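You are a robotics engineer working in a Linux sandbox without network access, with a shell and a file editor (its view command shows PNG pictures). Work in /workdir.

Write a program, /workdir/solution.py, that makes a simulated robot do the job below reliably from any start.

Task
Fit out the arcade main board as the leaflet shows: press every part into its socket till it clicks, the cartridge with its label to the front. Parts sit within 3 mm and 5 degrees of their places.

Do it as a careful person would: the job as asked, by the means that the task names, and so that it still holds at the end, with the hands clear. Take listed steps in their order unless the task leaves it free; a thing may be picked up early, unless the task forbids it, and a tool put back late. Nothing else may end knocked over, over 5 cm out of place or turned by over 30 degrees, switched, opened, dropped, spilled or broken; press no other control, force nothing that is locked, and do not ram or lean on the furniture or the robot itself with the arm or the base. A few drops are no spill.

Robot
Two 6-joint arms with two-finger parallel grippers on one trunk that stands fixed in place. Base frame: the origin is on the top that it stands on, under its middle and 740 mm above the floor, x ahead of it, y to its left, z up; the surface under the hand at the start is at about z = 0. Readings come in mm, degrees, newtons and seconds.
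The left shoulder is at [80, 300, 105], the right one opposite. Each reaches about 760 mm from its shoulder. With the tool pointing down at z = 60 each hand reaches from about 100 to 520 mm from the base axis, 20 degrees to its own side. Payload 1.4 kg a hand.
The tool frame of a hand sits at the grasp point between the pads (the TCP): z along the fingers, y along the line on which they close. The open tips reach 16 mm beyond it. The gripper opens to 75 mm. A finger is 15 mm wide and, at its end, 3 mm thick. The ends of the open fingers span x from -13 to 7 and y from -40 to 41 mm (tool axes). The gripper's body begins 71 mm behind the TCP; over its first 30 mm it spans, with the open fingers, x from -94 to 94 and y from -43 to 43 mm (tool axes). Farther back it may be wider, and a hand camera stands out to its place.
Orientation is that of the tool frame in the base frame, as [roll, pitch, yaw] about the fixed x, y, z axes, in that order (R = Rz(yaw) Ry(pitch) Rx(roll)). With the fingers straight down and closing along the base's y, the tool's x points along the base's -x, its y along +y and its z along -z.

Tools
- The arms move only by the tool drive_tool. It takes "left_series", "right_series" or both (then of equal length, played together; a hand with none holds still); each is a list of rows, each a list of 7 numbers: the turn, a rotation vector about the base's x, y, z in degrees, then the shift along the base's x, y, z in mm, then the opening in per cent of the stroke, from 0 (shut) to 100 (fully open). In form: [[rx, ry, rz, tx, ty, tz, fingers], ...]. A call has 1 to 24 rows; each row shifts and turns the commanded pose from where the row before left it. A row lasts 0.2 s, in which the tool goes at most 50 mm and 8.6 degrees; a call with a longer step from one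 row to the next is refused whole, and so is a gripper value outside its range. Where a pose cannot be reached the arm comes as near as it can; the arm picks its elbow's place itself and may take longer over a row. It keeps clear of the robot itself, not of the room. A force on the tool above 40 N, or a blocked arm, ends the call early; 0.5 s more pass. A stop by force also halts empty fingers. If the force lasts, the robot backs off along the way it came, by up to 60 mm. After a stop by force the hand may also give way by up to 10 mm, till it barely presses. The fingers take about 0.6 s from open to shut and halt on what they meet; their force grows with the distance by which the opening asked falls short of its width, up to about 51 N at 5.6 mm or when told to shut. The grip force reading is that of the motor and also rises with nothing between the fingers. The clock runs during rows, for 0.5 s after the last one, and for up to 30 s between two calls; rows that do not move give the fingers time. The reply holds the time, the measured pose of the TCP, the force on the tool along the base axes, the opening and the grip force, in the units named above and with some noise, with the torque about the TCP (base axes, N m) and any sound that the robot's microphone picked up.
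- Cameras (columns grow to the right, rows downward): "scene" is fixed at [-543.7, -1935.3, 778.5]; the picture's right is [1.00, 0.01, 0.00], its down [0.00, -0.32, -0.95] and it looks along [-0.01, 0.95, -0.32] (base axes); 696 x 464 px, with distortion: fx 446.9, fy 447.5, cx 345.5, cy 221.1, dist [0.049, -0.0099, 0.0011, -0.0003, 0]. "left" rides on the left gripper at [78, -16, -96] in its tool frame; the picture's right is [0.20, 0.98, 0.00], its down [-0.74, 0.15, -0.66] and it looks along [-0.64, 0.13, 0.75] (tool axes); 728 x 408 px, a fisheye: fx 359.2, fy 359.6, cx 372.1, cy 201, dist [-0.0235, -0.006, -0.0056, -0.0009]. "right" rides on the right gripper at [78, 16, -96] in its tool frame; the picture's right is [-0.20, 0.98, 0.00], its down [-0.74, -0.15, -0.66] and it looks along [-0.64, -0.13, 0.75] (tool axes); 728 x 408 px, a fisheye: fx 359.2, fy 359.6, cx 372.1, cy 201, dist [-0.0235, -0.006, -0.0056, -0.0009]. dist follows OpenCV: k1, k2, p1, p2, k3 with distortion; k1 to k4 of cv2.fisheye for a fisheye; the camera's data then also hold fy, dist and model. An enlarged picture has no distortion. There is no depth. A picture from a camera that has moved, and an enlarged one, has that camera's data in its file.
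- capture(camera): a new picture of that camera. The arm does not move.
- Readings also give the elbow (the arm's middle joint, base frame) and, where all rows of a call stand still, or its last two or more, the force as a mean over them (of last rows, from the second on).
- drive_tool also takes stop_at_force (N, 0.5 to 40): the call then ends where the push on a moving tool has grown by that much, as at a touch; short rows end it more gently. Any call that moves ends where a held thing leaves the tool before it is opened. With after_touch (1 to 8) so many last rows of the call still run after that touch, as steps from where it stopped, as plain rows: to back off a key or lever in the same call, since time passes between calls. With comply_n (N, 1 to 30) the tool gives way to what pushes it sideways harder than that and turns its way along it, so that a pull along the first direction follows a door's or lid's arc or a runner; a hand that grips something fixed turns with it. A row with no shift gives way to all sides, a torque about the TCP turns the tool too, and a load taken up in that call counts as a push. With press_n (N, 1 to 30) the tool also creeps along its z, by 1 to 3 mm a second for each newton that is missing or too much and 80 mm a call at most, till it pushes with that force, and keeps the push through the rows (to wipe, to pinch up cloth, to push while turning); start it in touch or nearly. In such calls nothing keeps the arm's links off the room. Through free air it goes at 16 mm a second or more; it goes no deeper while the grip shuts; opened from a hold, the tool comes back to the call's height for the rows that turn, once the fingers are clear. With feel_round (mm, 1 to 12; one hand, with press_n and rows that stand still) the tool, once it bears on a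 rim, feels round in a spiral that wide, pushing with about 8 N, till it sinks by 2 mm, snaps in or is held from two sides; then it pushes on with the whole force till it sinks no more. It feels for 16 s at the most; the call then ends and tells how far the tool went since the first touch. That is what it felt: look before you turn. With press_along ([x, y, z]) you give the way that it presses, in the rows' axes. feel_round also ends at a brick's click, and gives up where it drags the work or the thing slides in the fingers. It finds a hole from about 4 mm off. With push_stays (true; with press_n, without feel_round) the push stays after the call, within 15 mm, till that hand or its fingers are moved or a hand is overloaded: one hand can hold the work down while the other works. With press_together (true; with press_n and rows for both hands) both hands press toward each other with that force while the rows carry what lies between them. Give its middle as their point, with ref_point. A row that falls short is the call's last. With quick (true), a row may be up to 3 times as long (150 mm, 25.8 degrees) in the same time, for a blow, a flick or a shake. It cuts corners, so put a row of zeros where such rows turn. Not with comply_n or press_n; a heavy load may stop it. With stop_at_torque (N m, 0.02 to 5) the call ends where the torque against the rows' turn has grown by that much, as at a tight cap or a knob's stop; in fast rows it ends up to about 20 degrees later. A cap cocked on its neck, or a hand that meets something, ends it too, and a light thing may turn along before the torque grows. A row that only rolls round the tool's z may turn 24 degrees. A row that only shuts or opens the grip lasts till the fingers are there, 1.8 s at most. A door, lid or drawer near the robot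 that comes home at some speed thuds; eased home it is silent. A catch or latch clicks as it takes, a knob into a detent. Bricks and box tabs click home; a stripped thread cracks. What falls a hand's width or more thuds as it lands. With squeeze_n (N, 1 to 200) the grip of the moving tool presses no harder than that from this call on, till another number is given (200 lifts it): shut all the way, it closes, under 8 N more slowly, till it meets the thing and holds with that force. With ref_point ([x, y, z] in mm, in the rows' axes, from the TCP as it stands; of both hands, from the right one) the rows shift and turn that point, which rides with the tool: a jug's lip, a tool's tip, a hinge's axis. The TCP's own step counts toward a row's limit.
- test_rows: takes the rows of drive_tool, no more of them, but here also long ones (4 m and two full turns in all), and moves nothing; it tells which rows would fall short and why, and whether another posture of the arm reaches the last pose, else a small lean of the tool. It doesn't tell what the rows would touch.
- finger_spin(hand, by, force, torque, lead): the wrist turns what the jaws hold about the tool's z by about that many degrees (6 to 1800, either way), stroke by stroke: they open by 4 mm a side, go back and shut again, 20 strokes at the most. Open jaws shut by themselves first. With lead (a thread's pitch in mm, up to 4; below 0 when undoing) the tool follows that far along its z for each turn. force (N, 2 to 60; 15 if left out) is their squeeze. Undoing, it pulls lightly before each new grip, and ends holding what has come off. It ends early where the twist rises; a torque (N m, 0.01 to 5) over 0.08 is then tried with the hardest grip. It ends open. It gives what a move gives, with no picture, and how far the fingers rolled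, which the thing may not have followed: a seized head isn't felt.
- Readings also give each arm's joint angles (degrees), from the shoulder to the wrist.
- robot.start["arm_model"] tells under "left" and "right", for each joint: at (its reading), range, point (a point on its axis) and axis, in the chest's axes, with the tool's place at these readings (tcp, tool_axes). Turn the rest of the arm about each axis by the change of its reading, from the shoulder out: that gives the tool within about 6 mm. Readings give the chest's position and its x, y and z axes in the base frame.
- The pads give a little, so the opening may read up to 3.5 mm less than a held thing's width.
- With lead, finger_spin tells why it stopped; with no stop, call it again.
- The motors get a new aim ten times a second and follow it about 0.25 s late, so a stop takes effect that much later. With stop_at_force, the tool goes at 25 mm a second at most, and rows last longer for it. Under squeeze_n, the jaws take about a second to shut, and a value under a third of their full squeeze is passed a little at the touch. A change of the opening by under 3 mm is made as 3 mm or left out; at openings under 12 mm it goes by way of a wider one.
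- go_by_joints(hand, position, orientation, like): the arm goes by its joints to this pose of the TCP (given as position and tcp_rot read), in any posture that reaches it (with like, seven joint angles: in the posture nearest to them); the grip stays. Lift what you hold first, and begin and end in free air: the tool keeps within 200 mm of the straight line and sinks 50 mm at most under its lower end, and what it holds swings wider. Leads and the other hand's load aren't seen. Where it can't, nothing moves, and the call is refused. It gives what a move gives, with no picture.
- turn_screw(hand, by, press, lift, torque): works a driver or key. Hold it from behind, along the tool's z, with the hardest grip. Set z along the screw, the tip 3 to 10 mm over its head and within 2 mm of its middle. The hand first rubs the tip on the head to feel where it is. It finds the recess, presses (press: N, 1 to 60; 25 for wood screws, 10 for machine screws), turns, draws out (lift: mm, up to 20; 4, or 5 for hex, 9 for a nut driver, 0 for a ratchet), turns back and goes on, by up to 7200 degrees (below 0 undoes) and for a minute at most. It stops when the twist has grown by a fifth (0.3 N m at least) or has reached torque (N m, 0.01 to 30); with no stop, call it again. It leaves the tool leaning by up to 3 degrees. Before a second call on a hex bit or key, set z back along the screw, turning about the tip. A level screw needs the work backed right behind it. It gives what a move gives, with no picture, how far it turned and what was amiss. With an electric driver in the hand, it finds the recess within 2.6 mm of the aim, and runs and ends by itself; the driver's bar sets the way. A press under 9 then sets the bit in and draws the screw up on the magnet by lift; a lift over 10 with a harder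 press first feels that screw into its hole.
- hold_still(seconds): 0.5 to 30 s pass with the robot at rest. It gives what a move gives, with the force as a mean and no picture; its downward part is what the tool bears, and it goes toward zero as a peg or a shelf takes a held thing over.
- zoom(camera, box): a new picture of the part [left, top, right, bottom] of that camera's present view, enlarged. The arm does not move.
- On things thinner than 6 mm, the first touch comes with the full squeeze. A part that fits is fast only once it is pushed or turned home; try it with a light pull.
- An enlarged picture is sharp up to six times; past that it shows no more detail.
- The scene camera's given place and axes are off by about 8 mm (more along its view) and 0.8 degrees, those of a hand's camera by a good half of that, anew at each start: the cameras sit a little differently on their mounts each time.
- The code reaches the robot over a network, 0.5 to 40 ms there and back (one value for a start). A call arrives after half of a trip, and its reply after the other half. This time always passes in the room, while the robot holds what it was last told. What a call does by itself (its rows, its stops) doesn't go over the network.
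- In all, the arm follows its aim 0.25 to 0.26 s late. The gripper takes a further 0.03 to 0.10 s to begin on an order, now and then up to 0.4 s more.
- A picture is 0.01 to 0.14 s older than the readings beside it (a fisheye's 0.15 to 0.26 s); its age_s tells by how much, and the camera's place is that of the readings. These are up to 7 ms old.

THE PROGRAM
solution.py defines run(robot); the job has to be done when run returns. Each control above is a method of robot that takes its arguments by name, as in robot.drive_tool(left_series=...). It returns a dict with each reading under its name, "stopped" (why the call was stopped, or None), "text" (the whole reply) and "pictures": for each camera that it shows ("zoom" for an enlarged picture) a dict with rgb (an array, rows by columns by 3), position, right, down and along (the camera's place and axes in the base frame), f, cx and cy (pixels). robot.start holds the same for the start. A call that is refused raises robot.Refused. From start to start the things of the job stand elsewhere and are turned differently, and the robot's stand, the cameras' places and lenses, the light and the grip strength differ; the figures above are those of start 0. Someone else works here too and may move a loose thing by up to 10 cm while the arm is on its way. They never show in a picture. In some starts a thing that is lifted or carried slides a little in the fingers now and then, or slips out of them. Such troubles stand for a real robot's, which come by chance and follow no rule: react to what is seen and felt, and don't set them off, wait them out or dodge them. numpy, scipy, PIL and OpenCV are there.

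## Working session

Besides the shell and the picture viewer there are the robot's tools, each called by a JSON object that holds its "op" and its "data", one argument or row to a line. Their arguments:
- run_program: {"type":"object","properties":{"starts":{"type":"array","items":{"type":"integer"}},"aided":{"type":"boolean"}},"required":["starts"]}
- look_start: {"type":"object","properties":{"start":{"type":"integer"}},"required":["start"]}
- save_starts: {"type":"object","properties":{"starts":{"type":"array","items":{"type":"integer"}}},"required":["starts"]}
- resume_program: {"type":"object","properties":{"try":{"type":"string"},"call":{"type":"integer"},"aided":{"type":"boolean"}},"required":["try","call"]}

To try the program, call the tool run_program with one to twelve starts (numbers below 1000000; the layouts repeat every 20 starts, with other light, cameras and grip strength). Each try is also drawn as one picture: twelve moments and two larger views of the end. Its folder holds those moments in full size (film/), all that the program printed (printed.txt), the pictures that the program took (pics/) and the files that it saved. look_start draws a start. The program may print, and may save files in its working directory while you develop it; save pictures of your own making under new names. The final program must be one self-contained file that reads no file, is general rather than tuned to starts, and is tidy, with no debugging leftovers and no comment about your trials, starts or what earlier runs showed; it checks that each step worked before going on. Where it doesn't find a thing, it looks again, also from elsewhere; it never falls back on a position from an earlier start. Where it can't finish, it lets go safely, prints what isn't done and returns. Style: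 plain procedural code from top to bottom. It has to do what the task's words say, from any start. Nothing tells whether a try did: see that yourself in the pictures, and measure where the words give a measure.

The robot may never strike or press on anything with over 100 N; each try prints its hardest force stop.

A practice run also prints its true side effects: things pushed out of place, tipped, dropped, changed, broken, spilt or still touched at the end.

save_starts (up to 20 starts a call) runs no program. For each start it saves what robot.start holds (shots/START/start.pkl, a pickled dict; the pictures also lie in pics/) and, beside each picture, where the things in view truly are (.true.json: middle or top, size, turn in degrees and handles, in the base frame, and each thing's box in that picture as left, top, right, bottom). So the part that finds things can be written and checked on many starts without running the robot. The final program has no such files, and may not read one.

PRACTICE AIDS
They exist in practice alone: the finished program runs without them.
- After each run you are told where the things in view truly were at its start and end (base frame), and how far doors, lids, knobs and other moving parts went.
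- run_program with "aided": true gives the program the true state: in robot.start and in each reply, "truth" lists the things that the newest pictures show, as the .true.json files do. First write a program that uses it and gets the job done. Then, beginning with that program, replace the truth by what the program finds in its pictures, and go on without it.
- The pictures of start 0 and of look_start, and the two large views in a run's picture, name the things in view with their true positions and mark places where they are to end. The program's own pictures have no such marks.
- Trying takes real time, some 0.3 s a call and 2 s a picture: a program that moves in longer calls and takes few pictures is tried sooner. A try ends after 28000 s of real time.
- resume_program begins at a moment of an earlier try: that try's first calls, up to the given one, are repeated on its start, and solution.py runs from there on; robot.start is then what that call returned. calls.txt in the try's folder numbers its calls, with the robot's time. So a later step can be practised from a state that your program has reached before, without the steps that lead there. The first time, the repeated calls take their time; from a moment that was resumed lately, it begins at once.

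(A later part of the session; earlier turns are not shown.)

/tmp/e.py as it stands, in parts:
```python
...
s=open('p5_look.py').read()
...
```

```bash
cd /workdir && head -5 runs/044_start128/calls.txt && cut -c1-110 runs/044_start128/calls.txt | awk '{print}' | sed -n '1,639p' | awk '{printf "%s | ", $0} NR%4==0{print ""}' | cut -c1-260 | head -170; ls runs/044_start128/pics | grep png | wc -l; ls runs/044_start100/pics | grep png | wc -l
```

```text
1 4.6 s drive_tool
2 8.7 s drive_tool
3 8.7 s capture
4 13.1 s drive_tool
5 13.1 s zoom
1 4.6 s drive_tool | 2 8.7 s drive_tool | 3 8.7 s capture | 4 13.1 s drive_tool | 
5 13.1 s zoom | 6 18.6 s drive_tool | 7 18.6 s zoom | 8 23.2 s drive_tool | 
9 23.2 s zoom | 10 28.7 s drive_tool | 11 30.2 s drive_tool | 12 30.2 s zoom | 
13 34.8 s drive_tool | 14 34.8 s zoom | 15 39.2 s drive_tool | 16 39.2 s zoom | 
17 44.3 s drive_tool | 18 44.3 s zoom | 19 50.7 s drive_tool | 20 53.4 s drive_tool | 
21 58.0 s drive_tool | 22 58.0 s capture | 23 62.8 s drive_tool | 24 62.8 s zoom | 
25 68.4 s drive_tool | 26 68.4 s zoom | 27 73.4 s drive_tool | 28 73.4 s zoom | 
29 78.3 s drive_tool | 30 78.3 s zoom | 31 83.1 s drive_tool | 32 83.1 s zoom | 
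33 87.0 s drive_tool | 34 87.0 s zoom | 35 91.7 s drive_tool | 36 91.7 s zoom | 
37 99.0 s drive_tool | 38 99.9 s drive_tool | 39 99.9 s zoom | 40 103.7 s drive_tool | 
41 103.7 s zoom | 42 109.3 s drive_tool | 43 109.4 s zoom | 44 114.5 s drive_tool | 
45 114.6 s zoom | 46 120.0 s drive_tool | 47 122.5 s drive_tool | 48 122.5 s zoom | 
49 135.7 s drive_tool | 50 139.7 s drive_tool | 51 139.7 s zoom | 52 143.4 s drive_tool | 
53 143.4 s zoom | 54 149.0 s drive_tool | 55 149.0 s zoom | 56 154.2 s drive_tool | 
57 154.2 s zoom | 58 159.6 s drive_tool | 59 162.1 s drive_tool | 60 162.1 s zoom | 
61 197.4 s drive_tool | 62 198.9 s drive_tool | 63 198.9 s zoom | 64 201.6 s drive_tool | 
65 201.6 s zoom | 66 204.2 s drive_tool | 67 204.2 s zoom | 68 205.1 s drive_tool | 
69 206.0 s drive_tool | 70 207.3 s drive_tool | 71 209.4 s drive_tool | 72 210.8 s drive_tool | 
73 211.9 s drive_tool | 74 213.2 s drive_tool | 75 214.3 s drive_tool | 76 215.4 s drive_tool | 
77 216.3 s drive_tool | 78 217.3 s drive_tool | 79 218.2 s drive_tool | 80 219.1 s drive_tool | 
81 221.0 s drive_tool | 82 222.3 s drive_tool | 83 223.4 s drive_tool | 84 223.5 s zoom | 
85 229.3 s drive_tool | 86 231.2 s drive_tool | 87 231.3 s zoom | 88 234.8 s drive_tool | 
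89 234.8 s zoom | 90 238.7 s drive_tool | 91 238.7 s zoom | 92 241.3 s drive_tool | 
93 244.8 s drive_tool | 94 244.8 s zoom | 95 251.7 s drive_tool | 96 252.4 s drive_tool | 
97 252.5 s zoom | 98 252.6 s zoom | 99 256.4 s drive_tool | 100 256.4 s zoom | 
101 256.6 s zoom | 102 260.5 s drive_tool | 103 260.6 s zoom | 104 263.2 s drive_tool | 
105 263.2 s zoom | 106 265.8 s drive_tool | 107 265.9 s zoom | 108 268.5 s drive_tool | 
109 268.5 s zoom | 110 270.7 s drive_tool | 111 272.1 s drive_tool | 112 273.6 s drive_tool | 
113 277.9 s drive_tool | 114 279.6 s drive_tool | 115 281.2 s drive_tool | 116 283.5 s drive_tool | 
117 284.6 s drive_tool | 118 286.5 s drive_tool | 119 292.1 s drive_tool | 120 293.4 s drive_tool | 
121 293.4 s zoom | 122 297.0 s drive_tool | 123 297.0 s zoom | 124 300.5 s drive_tool | 
125 300.5 s zoom | 126 302.1 s drive_tool | 127 305.9 s drive_tool | 128 305.9 s zoom | 
129 312.0 s drive_tool | 130 314.5 s drive_tool | 131 314.5 s zoom | 132 314.6 s zoom | 
133 318.1 s drive_tool | 134 318.1 s zoom | 135 318.2 s zoom | 136 321.3 s drive_tool | 
137 321.3 s zoom | 138 323.9 s drive_tool | 139 323.9 s zoom | 140 326.0 s drive_tool | 
141 327.5 s drive_tool | 142 329.0 s drive_tool | 143 333.4 s drive_tool | 144 335.3 s drive_tool | 
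145 337.7 s drive_tool | 146 339.0 s drive_tool | 147 341.1 s drive_tool | 148 342.2 s drive_tool | 
149 347.6 s drive_tool | 150 349.1 s drive_tool | 151 349.1 s zoom | 152 352.5 s drive_tool | 
153 352.6 s zoom | 154 356.0 s drive_tool | 155 356.0 s zoom | 156 357.6 s drive_tool | 
157 361.1 s drive_tool | 158 361.1 s zoom | 159 367.3 s drive_tool | 160 369.2 s drive_tool | 
161 369.2 s zoom | 162 369.3 s zoom | 163 372.7 s drive_tool | 164 372.7 s zoom | 
165 372.9 s zoom | 166 376.1 s drive_tool | 167 376.1 s zoom | 168 378.7 s drive_tool | 
169 378.7 s zoom | 170 381.4 s drive_tool | 171 381.4 s zoom | 172 384.0 s drive_tool | 
173 384.0 s zoom | 174 386.4 s drive_tool | 175 387.8 s drive_tool | 176 389.1 s drive_tool | 
177 393.4 s drive_tool | 178 394.9 s drive_tool | 179 396.9 s drive_tool | 180 396.9 s zoom | 
181 400.0 s drive_tool | 182 400.0 s zoom | 183 402.6 s drive_tool | 184 402.7 s zoom | 
185 405.3 s drive_tool | 186 405.3 s zoom | 187 407.9 s drive_tool | 188 407.9 s zoom | 
189 410.2 s drive_tool | 190 411.5 s drive_tool | 191 413.0 s drive_tool | 192 417.4 s drive_tool | 
193 419.3 s drive_tool | 194 421.4 s drive_tool | 195 422.7 s drive_tool | 196 424.6 s drive_tool | 
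197 425.6 s drive_tool | 198 431.0 s drive_tool | 199 432.9 s drive_tool | 200 432.9 s zoom | 
201 436.3 s drive_tool | 202 436.3 s zoom | 203 439.8 s drive_tool | 204 439.8 s zoom | 
205 441.4 s drive_tool | 206 445.2 s drive_tool | 207 445.2 s zoom | 208 451.2 s drive_tool | 
209 453.5 s drive_tool | 210 453.5 s zoom | 211 453.6 s zoom | 212 457.1 s drive_tool | 
213 457.1 s zoom | 214 457.2 s zoom | 215 460.5 s drive_tool | 216 460.5 s zoom | 
217 463.1 s drive_tool | 218 463.1 s zoom | 219 465.7 s drive_tool | 220 465.8 s zoom | 
221 467.8 s drive_tool | 222 469.3 s drive_tool | 223 470.6 s drive_tool | 224 475.0 s drive_tool | 
225 476.9 s drive_tool | 226 479.0 s drive_tool | 227 480.3 s drive_tool | 228 482.2 s drive_tool | 
229 483.1 s drive_tool | 230 488.7 s drive_tool | 231 494.0 s drive_tool | 232 494.7 s drive_tool | 
233 494.7 s zoom | 234 497.7 s drive_tool | 235 497.7 s zoom | 236 501.2 s drive_tool | 
237 501.2 s zoom | 238 502.9 s drive_tool | 239 506.7 s drive_tool | 240 506.7 s zoom | 
241 512.8 s drive_tool | 242 518.1 s drive_tool | 243 520.0 s drive_tool | 244 520.0 s zoom | 
245 520.1 s zoom | 246 523.7 s drive_tool | 247 523.8 s zoom | 248 523.9 s zoom | 
249 527.1 s drive_tool | 250 527.1 s zoom | 251 529.1 s drive_tool | 252 530.5 s drive_tool | 
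253 531.8 s drive_tool | 254 536.1 s drive_tool | 255 537.9 s drive_tool | 256 539.6 s drive_tool | 
257 541.1 s drive_tool | 258 543.4 s drive_tool | 259 544.7 s drive_tool | 260 546.8 s drive_tool | 
261 556.2 s drive_tool | 262 557.7 s drive_tool | 263 563.1 s drive_tool | 264 567.0 s drive_tool | 
265 567.0 s zoom | 266 570.3 s drive_tool | 267 570.3 s zoom | 268 573.6 s drive_tool | 
269 573.6 s zoom | 270 575.3 s drive_tool | 271 578.8 s drive_tool | 272 578.8 s zoom | 
273 584.9 s drive_tool | 274 587.0 s drive_tool | 275 587.0 s zoom | 276 587.2 s zoom | 
277 590.7 s drive_tool | 278 590.7 s zoom | 279 590.9 s zoom | 280 594.1 s drive_tool | 
281 594.1 s zoom | 282 596.4 s drive_tool | 283 597.9 s drive_tool | 284 599.4 s drive_tool | 
285 603.7 s drive_tool | 286 605.6 s drive_tool | 287 607.6 s drive_tool | 288 610.3 s drive_tool | 
289 611.4 s drive_tool | 290 613.5 s drive_tool | 291 614.8 s drive_tool | 292 620.3 s drive_tool | 
293 621.1 s drive_tool | 294 621.1 s zoom | 295 624.4 s drive_tool | 296 624.4 s zoom | 
297 627.5 s drive_tool | 298 627.5 s zoom | 299 629.2 s drive_tool | 300 633.0 s drive_tool | 
301 633.0 s zoom | 302 639.1 s drive_tool | 303 640.7 s drive_tool | 304 640.7 s zoom | 
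305 640.8 s zoom | 306 644.4 s drive_tool | 307 644.4 s zoom | 308 644.5 s zoom | 
309 647.9 s drive_tool | 310 647.9 s zoom | 311 649.9 s drive_tool | 312 651.2 s drive_tool | 
313 652.8 s drive_tool | 314 657.1 s drive_tool | 315 659.0 s drive_tool | 316 660.7 s drive_tool | 
317 663.2 s drive_tool | 318 664.6 s drive_tool | 319 666.8 s drive_tool | 320 668.0 s drive_tool | 
321 673.5 s drive_tool | 322 674.6 s drive_tool | 323 674.6 s zoom | 324 677.9 s drive_tool | 
325 677.9 s zoom | 326 681.0 s drive_tool | 327 681.0 s zoom | 328 682.9 s drive_tool | 
329 682.9 s zoom | 330 684.8 s drive_tool | 331 684.8 s zoom | 332 686.5 s drive_tool | 
333 690.0 s drive_tool | 334 690.0 s zoom | 335 696.2 s drive_tool | 336 697.5 s drive_tool | 
337 697.5 s zoom | 338 697.7 s zoom | 339 701.1 s drive_tool | 340 701.2 s zoom | 
341 701.3 s zoom | 342 704.6 s drive_tool | 343 704.6 s zoom | 344 706.7 s drive_tool | 
345 708.2 s drive_tool | 346 709.7 s drive_tool | 347 714.0 s drive_tool | 348 716.0 s drive_tool | 
349 717.9 s drive_tool | 350 720.6 s drive_tool | 351 722.0 s drive_tool | 352 724.1 s drive_tool | 
353 725.7 s drive_tool | 354 731.3 s drive_tool | 355 731.3 s zoom | 356 734.6 s drive_tool | 
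357 734.6 s zoom | 358 737.7 s drive_tool | 359 737.8 s zoom | 360 739.4 s drive_tool | 
361 743.1 s drive_tool | 362 743.2 s zoom | 363 748.1 s drive_tool | 364 748.1 s zoom | 
365 748.2 s zoom | 366 751.7 s drive_tool | 367 751.7 s zoom | 368 751.8 s zoom | 
369 754.9 s drive_tool | 370 754.9 s zoom | 371 757.2 s drive_tool | 372 758.5 s drive_tool | 
373 759.8 s drive_tool | 374 764.1 s drive_tool | 375 765.6 s drive_tool | 376 767.2 s drive_tool | 
377 769.1 s drive_tool | 378 770.2 s drive_tool | 379 772.1 s drive_tool | 380 773.3 s drive_tool | 
381 777.8 s drive_tool | 382 777.9 s zoom | 383 781.1 s drive_tool | 384 781.1 s zoom | 
385 784.3 s drive_tool | 386 784.3 s zoom | 387 786.0 s drive_tool | 388 789.6 s drive_tool | 
389 789.6 s zoom | 390 795.5 s drive_tool | 391 795.5 s zoom | 392 795.6 s zoom | 
393 799.0 s drive_tool | 394 799.0 s zoom | 395 799.1 s zoom | 396 802.3 s drive_tool | 
397 802.3 s zoom | 398 804.5 s drive_tool | 399 805.8 s drive_tool | 400 807.1 s drive_tool | 
401 811.5 s drive_tool | 402 813.2 s drive_tool | 403 814.7 s drive_tool | 404 816.6 s drive_tool | 
405 818.0 s drive_tool | 406 819.9 s drive_tool | 407 820.9 s drive_tool | 408 825.2 s drive_tool | 
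409 825.2 s zoom | 410 828.5 s drive_tool | 411 828.5 s zoom | 412 831.9 s drive_tool | 
413 831.9 s zoom | 414 833.6 s drive_tool | 415 837.1 s drive_tool | 416 837.1 s zoom | 
417 842.8 s drive_tool | 418 842.8 s zoom | 419 842.9 s zoom | 420 846.4 s drive_tool | 
421 846.4 s zoom | 422 846.5 s zoom | 423 849.7 s drive_tool | 424 849.8 s zoom | 
425 852.0 s drive_tool | 426 853.3 s drive_tool | 427 854.6 s drive_tool | 428 859.0 s drive_tool | 
429 860.7 s drive_tool | 430 862.4 s drive_tool | 431 864.5 s drive_tool | 432 865.8 s drive_tool | 
433 867.9 s drive_tool | 434 869.7 s drive_tool | 435 875.2 s drive_tool | 436 880.4 s drive_tool | 
437 880.4 s zoom | 438 883.5 s drive_tool | 439 883.5 s zoom | 440 886.7 s drive_tool | 
441 886.7 s zoom | 442 888.6 s drive_tool | 443 888.6 s zoom | 444 890.3 s drive_tool | 
445 893.9 s drive_tool | 446 893.9 s zoom | 447 900.0 s drive_tool | 448 901.5 s drive_tool | 
449 901.5 s zoom | 450 901.7 s zoom | 451 905.1 s drive_tool | 452 905.1 s zoom | 
453 905.2 s zoom | 454 908.5 s drive_tool | 455 908.5 s zoom | 456 911.2 s drive_tool | 
457 911.2 s zoom | 458 913.8 s drive_tool | 459 913.8 s zoom | 460 916.5 s drive_tool | 
461 916.5 s zoom | 462 918.9 s drive_tool | 463 920.5 s drive_tool | 464 922.1 s drive_tool | 
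465 926.6 s drive_tool | 466 928.7 s drive_tool | 467 930.6 s drive_tool | 468 933.6 s drive_tool | 
469 934.7 s drive_tool | 470 936.6 s drive_tool | 471 942.2 s drive_tool | 472 943.1 s drive_tool | 
473 943.1 s zoom | 474 946.5 s drive_tool | 475 946.5 s zoom | 476 949.5 s drive_tool | 
477 949.5 s zoom | 478 951.2 s drive_tool | 479 954.8 s drive_tool | 480 954.8 s zoom | 
481 960.8 s drive_tool | 482 961.8 s drive_tool | 483 961.8 s zoom | 484 961.9 s zoom | 
485 965.4 s drive_tool | 486 965.4 s zoom | 487 965.5 s zoom | 488 968.8 s drive_tool | 
489 968.8 s zoom | 490 971.0 s drive_tool | 491 972.3 s drive_tool | 492 973.7 s drive_tool | 
493 978.0 s drive_tool | 494 979.9 s drive_tool | 495 981.7 s drive_tool | 496 984.2 s drive_tool | 
497 985.3 s drive_tool | 498 987.4 s drive_tool | 499 988.6 s drive_tool | 500 994.0 s drive_tool | 
501 994.7 s drive_tool | 502 994.7 s zoom | 503 1000.6 s drive_tool | 504 1001.9 s drive_tool | 
505 1001.9 s zoom | 506 1007.1 s drive_tool | 507 1007.1 s zoom | 508 1012.5 s drive_tool | 
509 1015.0 s drive_tool | 510 1015.0 s zoom | 511 1027.3 s drive_tool | 512 1027.3 s zoom | 
513 1032.5 s drive_tool | 514 1032.5 s zoom | 515 1037.9 s drive_tool | 516 1040.4 s drive_tool | 
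517 1040.4 s zoom | 518 1058.8 s drive_tool | 519 1058.8 s zoom | 520 1062.2 s drive_tool | 
521 1062.2 s zoom | 522 1065.5 s drive_tool | 523 1065.5 s zoom | 524 1067.4 s drive_tool | 
525 1067.4 s zoom | 526 1069.2 s drive_tool | 527 1069.2 s zoom | 528 1071.0 s drive_tool | 
529 1071.1 s zoom | 530 1072.8 s drive_tool | 531 1076.3 s drive_tool | 532 1076.3 s zoom | 
533 1082.7 s drive_tool | 534 1084.6 s drive_tool | 535 1086.9 s drive_tool | 536 1088.4 s drive_tool | 
537 1089.8 s drive_tool | 538 1091.7 s drive_tool | 539 1092.6 s drive_tool | 540 1098.4 s drive_tool | 
541 1099.3 s drive_tool | 542 1099.3 s zoom | 543 1104.5 s drive_tool | 544 1104.5 s zoom | 
545 1109.9 s drive_tool | 546 1112.4 s drive_tool | 547 1112.4 s zoom | 548 1124.5 s drive_tool | 
549 1124.5 s zoom | 550 1129.6 s drive_tool | 551 1129.7 s zoom | 552 1135.0 s drive_tool | 
553 1137.6 s drive_tool | 554 1137.6 s zoom | 555 1149.2 s drive_tool | 556 1149.2 s zoom | 
557 1152.7 s drive_tool | 558 1152.7 s zoom | 559 1155.7 s drive_tool | 560 1155.7 s zoom | 
561 1157.4 s drive_tool | 562 1161.0 s drive_tool | 563 1161.0 s zoom | 564 1166.5 s drive_tool | 
565 1171.8 s drive_tool | 566 1174.0 s drive_tool | 567 1176.9 s drive_tool | 568 1176.9 s zoom | 
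569 1180.0 s drive_tool | 570 1180.0 s zoom | 571 1183.7 s drive_tool | 572 1183.7 s zoom | 
573 1186.6 s drive_tool | 574 1186.6 s zoom | 575 1189.3 s drive_tool | 576 1189.3 s zoom | 
577 1191.0 s drive_tool | 578 1192.4 s drive_tool | 579 1194.5 s drive_tool | 580 1195.6 s drive_tool | 
581 1200.8 s drive_tool | 582 1200.8 s zoom | 583 1206.9 s drive_tool | 584 1208.2 s drive_tool | 
585 1208.2 s zoom | 586 1208.3 s zoom | 587 1211.8 s drive_tool | 588 1211.8 s zoom | 
589 1211.9 s zoom | 590 1215.1 s drive_tool | 591 1215.1 s zoom | 592 1217.7 s drive_tool | 
593 1217.8 s zoom | 594 1220.4 s drive_tool | 595 1220.4 s zoom | 596 1223.0 s drive_tool | 
597 1223.0 s zoom | 598 1225.3 s drive_tool | 599 1226.6 s drive_tool | 600 1228.1 s drive_tool | 
601 1232.4 s drive_tool | 602 1234.2 s drive_tool | 603 1235.9 s drive_tool | 604 1238.2 s drive_tool | 
605 1239.5 s drive_tool | 606 1241.4 s drive_tool | 607 1247.1 s drive_tool | 608 1252.0 s drive_tool | 
609 1257.4 s drive_tool | 610 1259.5 s drive_tool | 611 1259.5 s zoom | 612 1262.1 s drive_tool | 
613 1262.1 s zoom | 614 1264.8 s drive_tool | 615 1264.8 s zoom | 616 1265.7 s drive_tool | 
617 1266.4 s drive_tool | 618 1267.7 s drive_tool | 619 1270.0 s drive_tool | 620 1271.4 s drive_tool | 
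621 1272.9 s drive_tool | 622 1274.5 s drive_tool | 623 1275.8 s drive_tool | 624 1276.9 s drive_tool | 
625 1278.0 s drive_tool | 626 1279.0 s drive_tool | 627 1279.7 s drive_tool | 628 1280.8 s drive_tool | 
629 1281.7 s drive_tool | 630 1282.6 s drive_tool | 631 1283.5 s drive_tool | 632 1284.8 s drive_tool | 
633 1285.5 s drive_tool | 634 1286.6 s drive_tool | 635 1287.9 s drive_tool | 636 1287.9 s zoom | 
637 1290.6 s drive_tool | 638 1296.0 s drive_tool | 639 1298.5 s drive_tool | 
212
167
```

View /workdir/runs/044_start128/film.png

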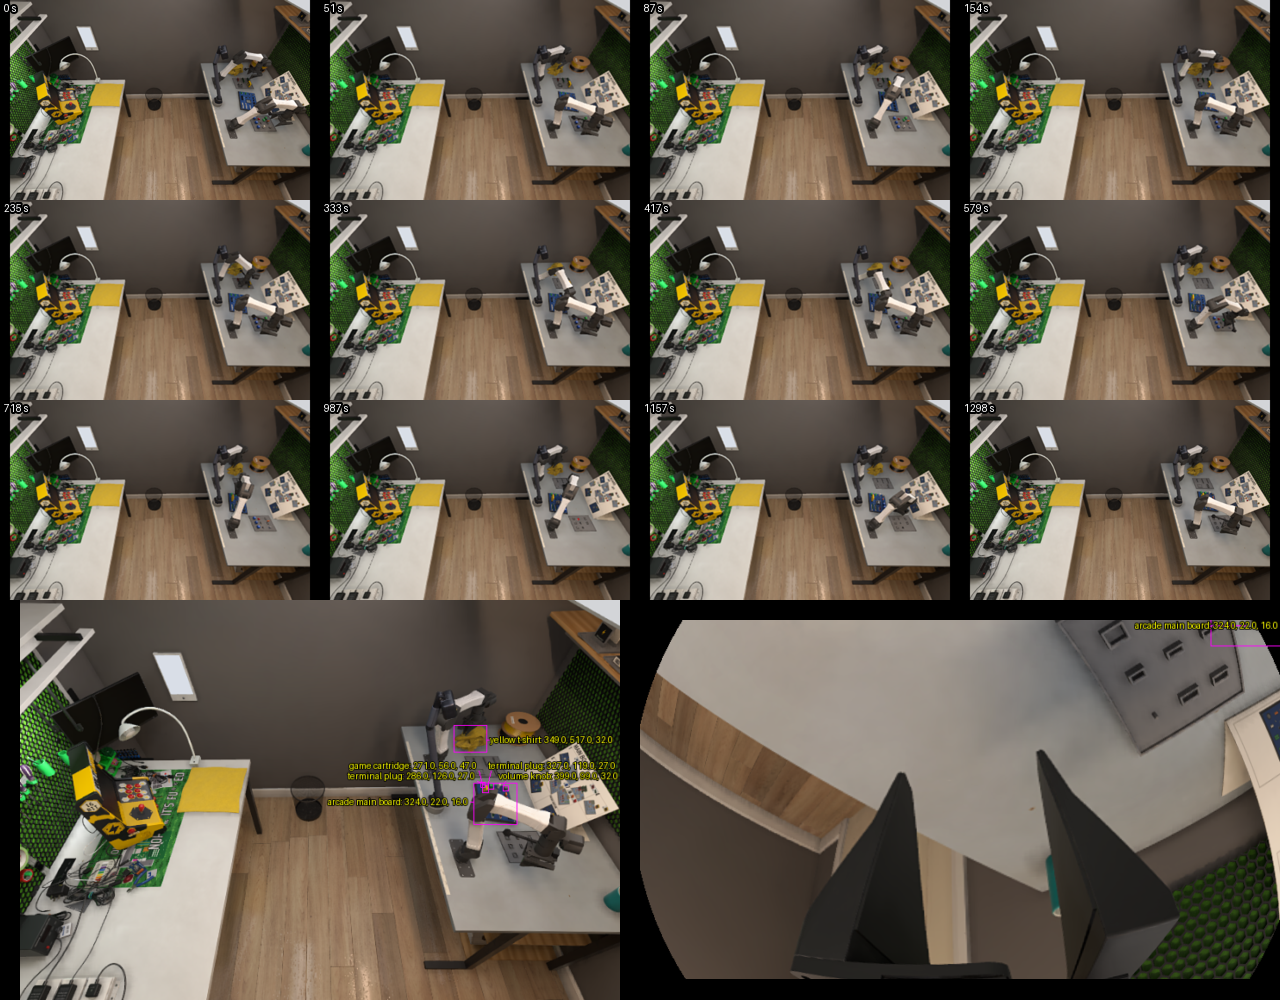

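```bash
cd /workdir && python3 - <<'EOF'
import glob,cv2,numpy as np,os
fs=sorted(glob.glob('runs/044_start128/pics/*.png'))
sel=fs[-50:-2]
print([os.path.basename(f) for f in sel])
t=[]
for f in sel:
    im=cv2.resize(cv2.imread(f),(260,180));cv2.putText(im,os.path.basename(f)[:-4],(3,14),0,.5,(0,255,255),1);t.append(im)
cv2.imwrite('/tmp/s128.png',np.vstack([np.hstack(t[i:i+6]) for i in range(0,48,6)]))
EOF
```

```text
['520_zoom.png', '522_zoom.png', '525_zoom.png', '528_zoom.png', '529_zoom.png', '531_zoom.png', '532_zoom.png', '534_zoom.png', '548_zoom.png', '551_zoom.png', '553_zoom.png', '556_zoom.png', '558_zoom.png', '560_zoom.png', '564_zoom.png', '566_zoom.png', '568_zoom.png', '570_zoom.png', '572_zoom.png', '574_zoom.png', '576_zoom.png', '579_zoom.png', '590_zoom.png', '592_zoom.png', '595_zoom.png', '597_zoom.png', '599_zoom.png', '602_zoom.png', '604_zoom.png', '606_zoom.png', '608_zoom.png', '612_zoom.png', '617_zoom.png', '619_zoom.png', '621_zoom.png', '623_zoom.png', '625_zoom.png', '631_zoom.png', '634_zoom.png', '635_zoom.png', '637_zoom.png', '638_zoom.png', '640_zoom.png', '642_zoom.png', '645_zoom.png', '647_zoom.png', '661_zoom.png', '663_zoom.png']
```

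View /tmp/s128.png

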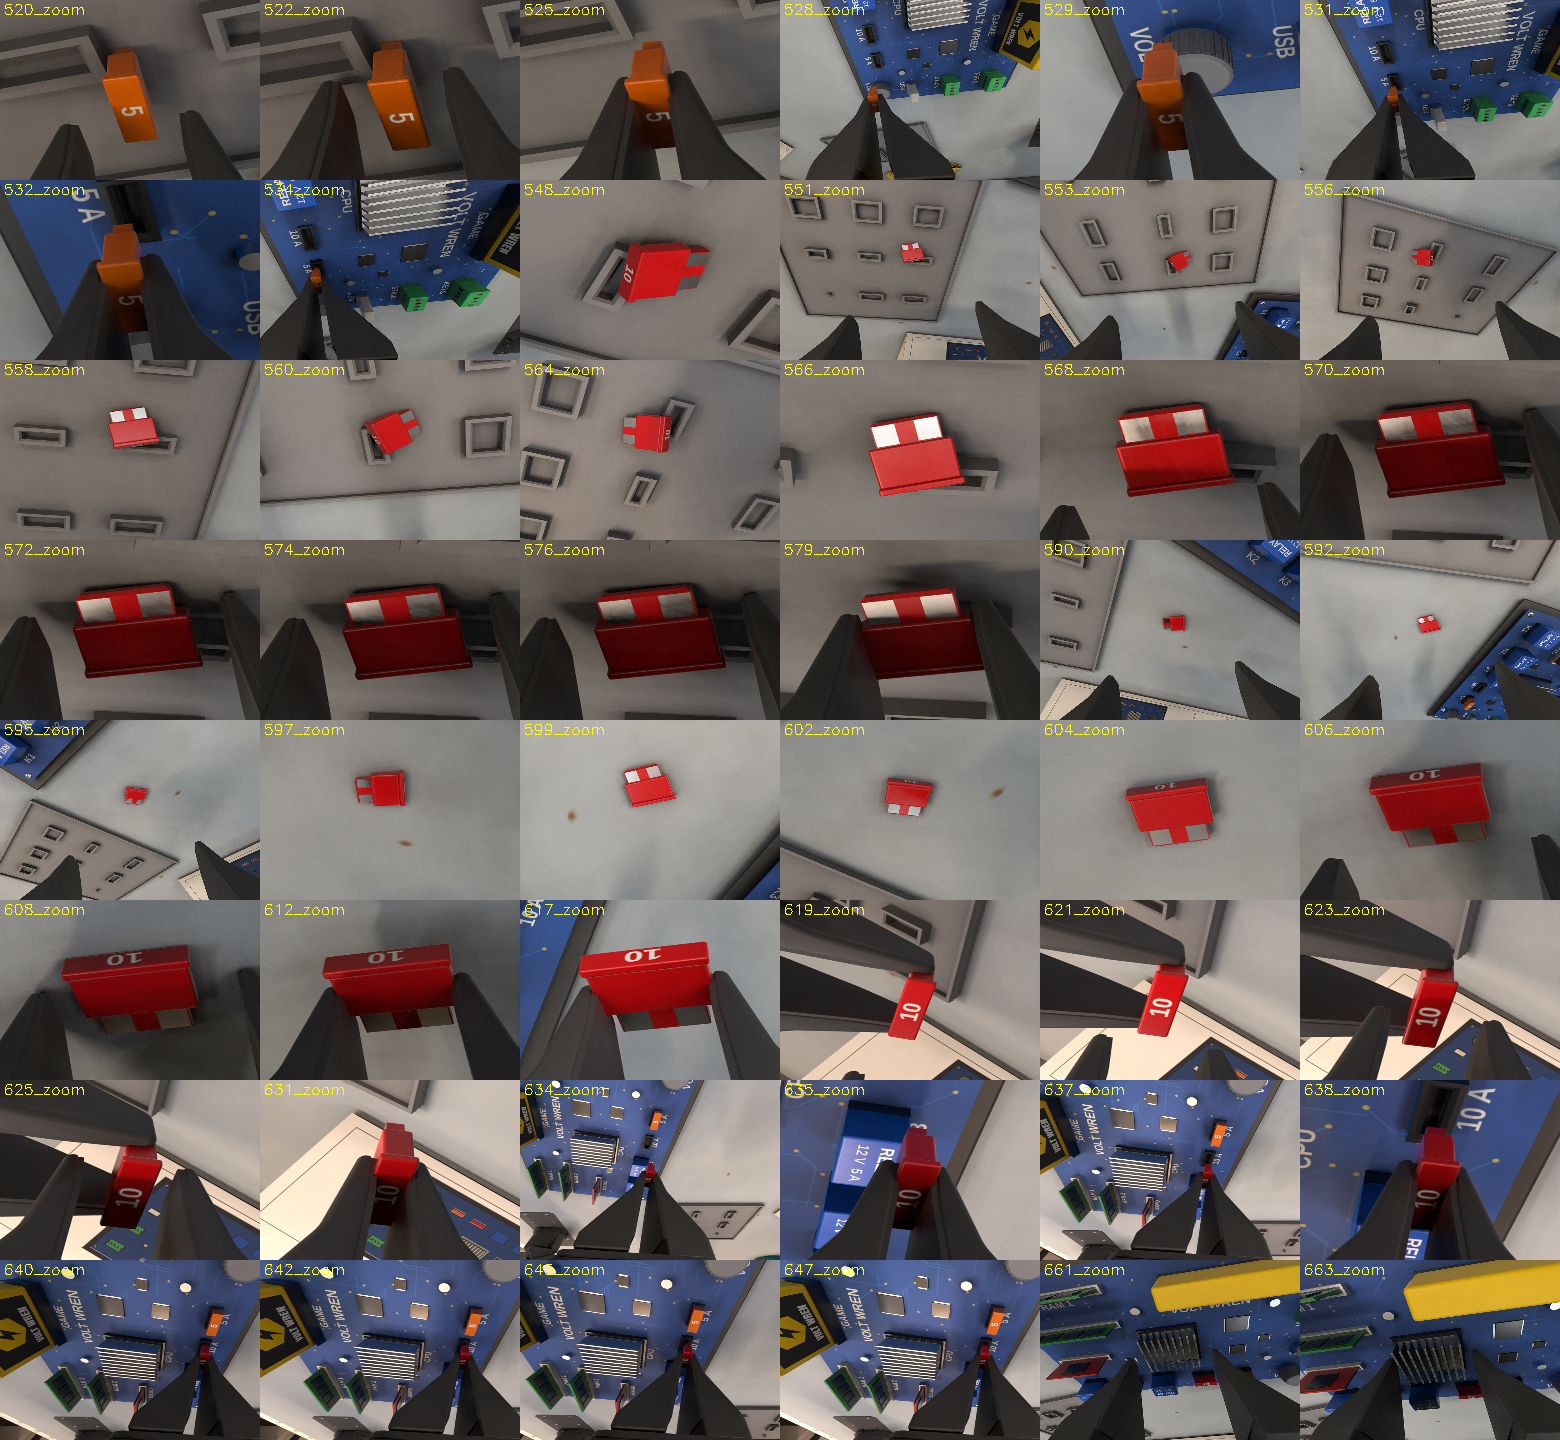

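```bash
cd /workdir && python3 - <<'EOF'
import glob,cv2,numpy as np,os
def sheet(d,out,w=130,h=90,n=15):
    fs=sorted(glob.glob(d+'/pics/*.png'));t=[]
    for f in fs:
        im=cv2.resize(cv2.imread(f),(w,h),interpolation=cv2.INTER_AREA);cv2.putText(im,os.path.basename(f)[:3],(2,10),0,.35,(0,255,255),1);t.append(im)
    while len(t)%n:t.append(np.zeros((h,w,3),np.uint8))
    cv2.imwrite(out,np.vstack([np.hstack(t[i:i+n]) for i in range(0,len(t),n)]))
    return len(fs)
for d in sorted(glob.glob('runs/043_*')+glob.glob('runs/044_*')):
    print(d,sheet(d,'/tmp/sheet_%s.png'%d.split('start')[1]))
EOF
```

```text
runs/043_start130 201
runs/043_start83 178
runs/043_start85 164
runs/043_start89 173
runs/043_start92 158
runs/043_start94 169
runs/044_start100 167
runs/044_start128 212
runs/044_start144 175
runs/044_start150 185
runs/044_start86 175
runs/044_start97 159
```

View /tmp/sheet_128.png

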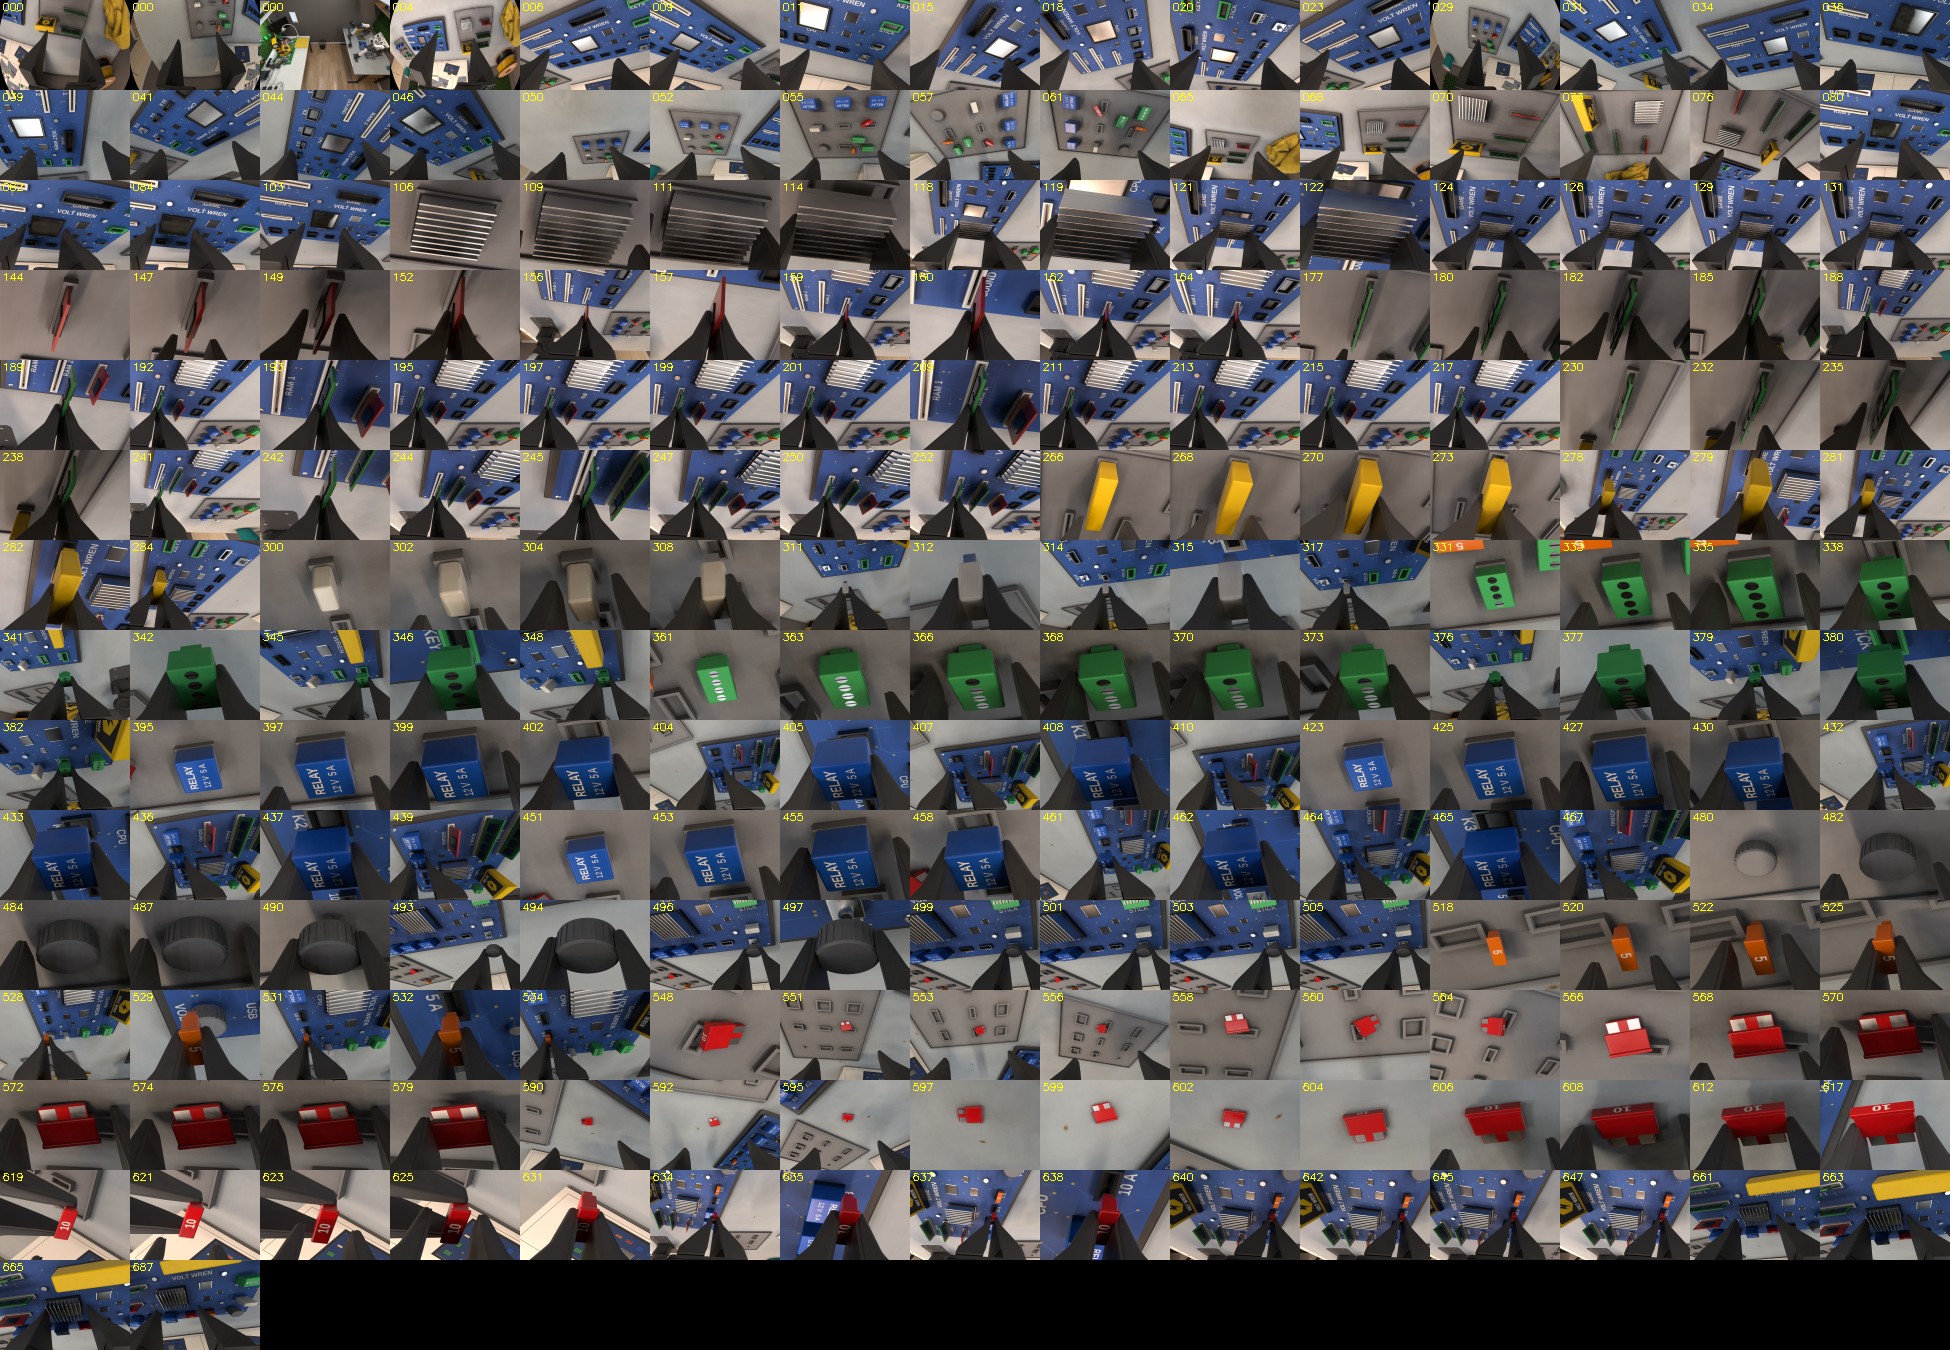

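```bash
cd /workdir && python3 - <<'EOF'
import glob,cv2,numpy as np,os
t=[]
for k in ['055','057','061','247','311','341','404','432','451','453','455','458','461','493','499','548']:
    f=glob.glob('runs/044_start128/pics/%s_*.png'%k)[0]
    im=cv2.resize(cv2.imread(f),(480,330),interpolation=cv2.INTER_AREA);cv2.putText(im,k,(4,20),0,.7,(0,255,255),2);t.append(im)
cv2.imwrite('/tmp/s128b.png',np.vstack([np.hstack(t[i:i+4]) for i in range(0,16,4)]))
EOF
```

```text
(no output)
```

View /tmp/s128b.png

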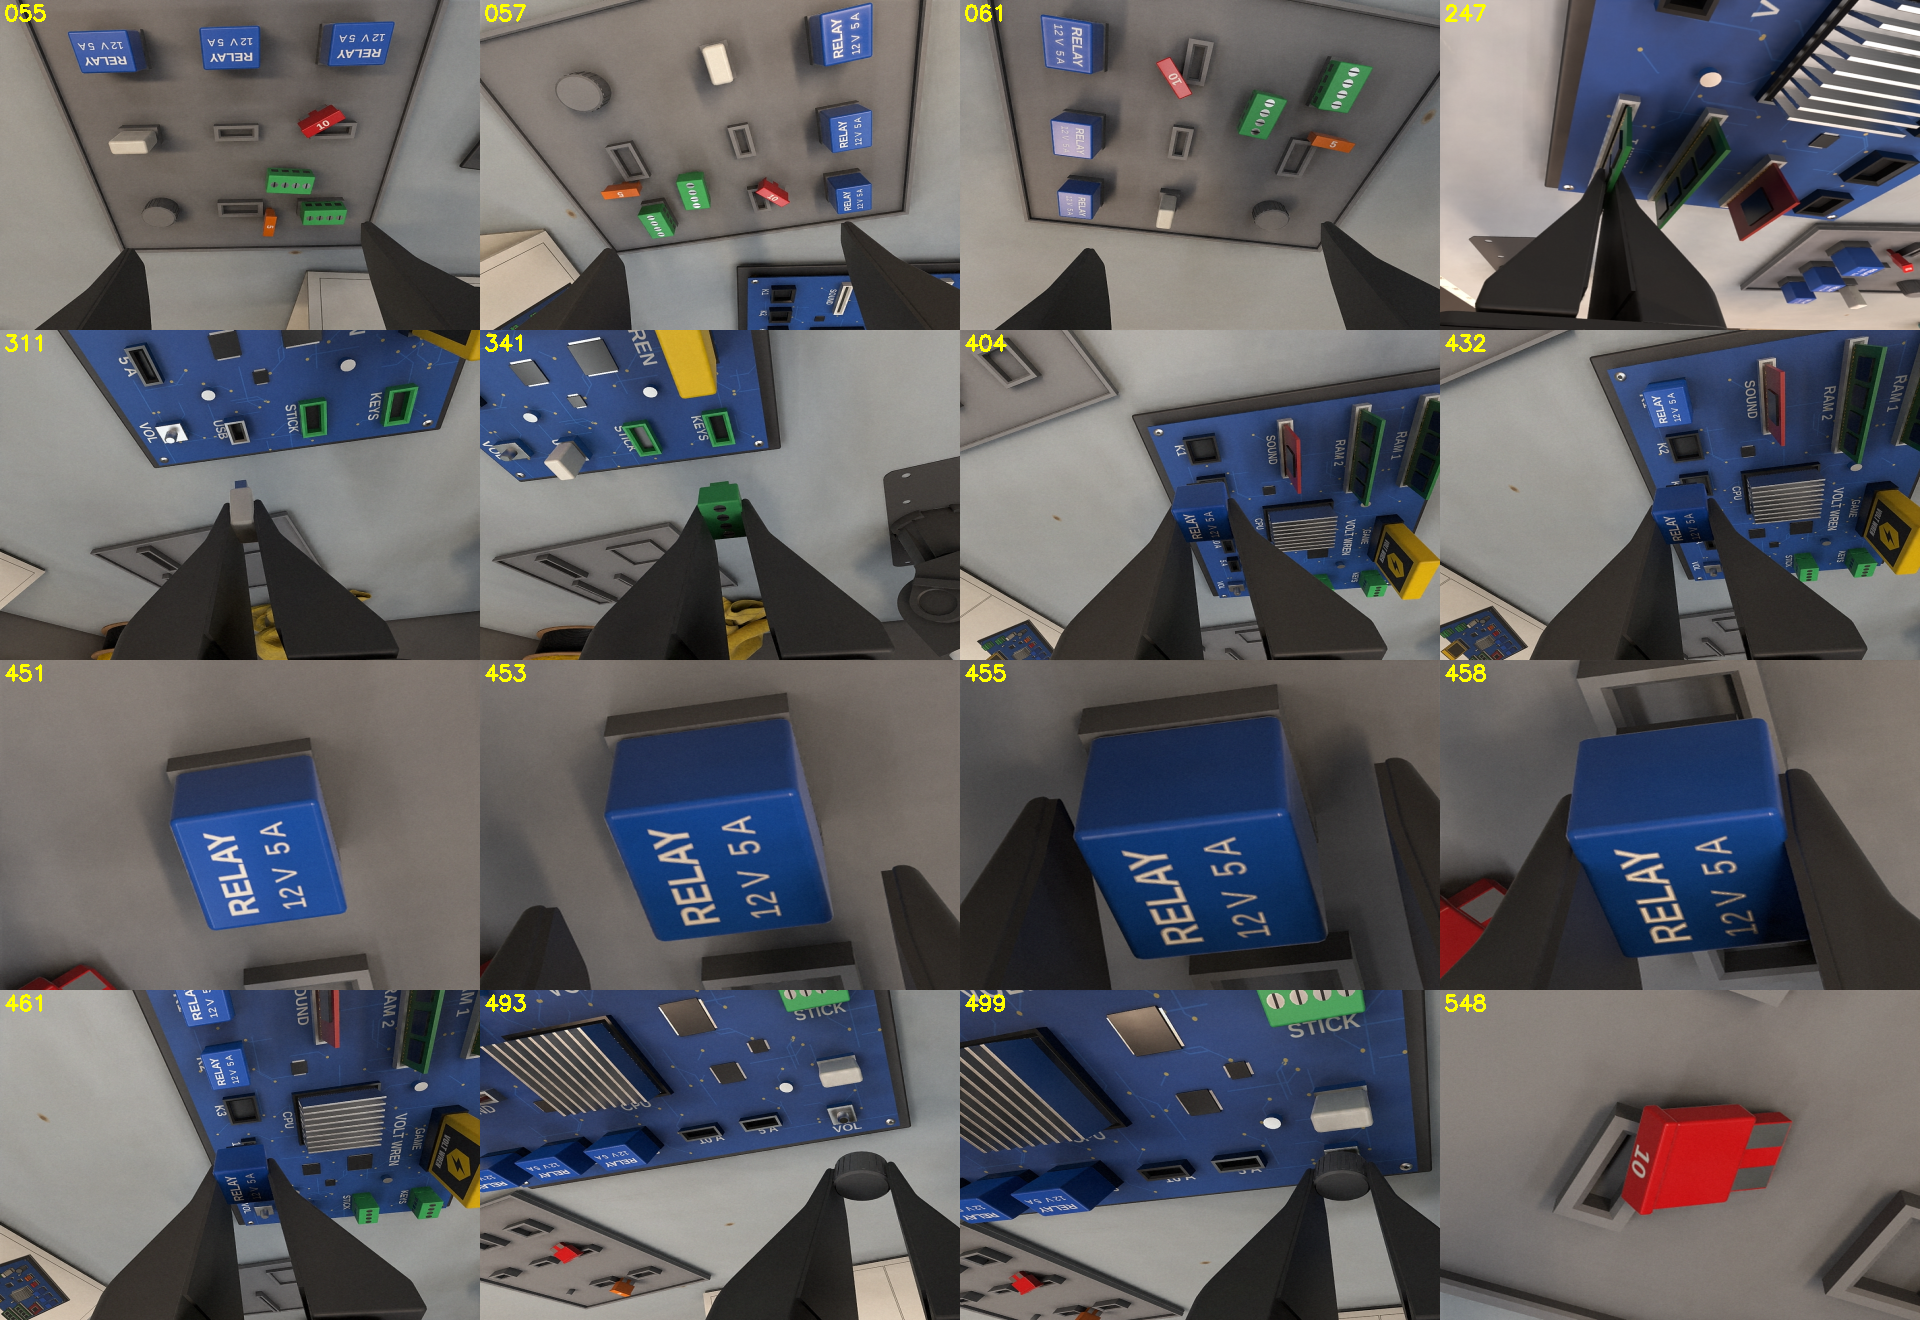

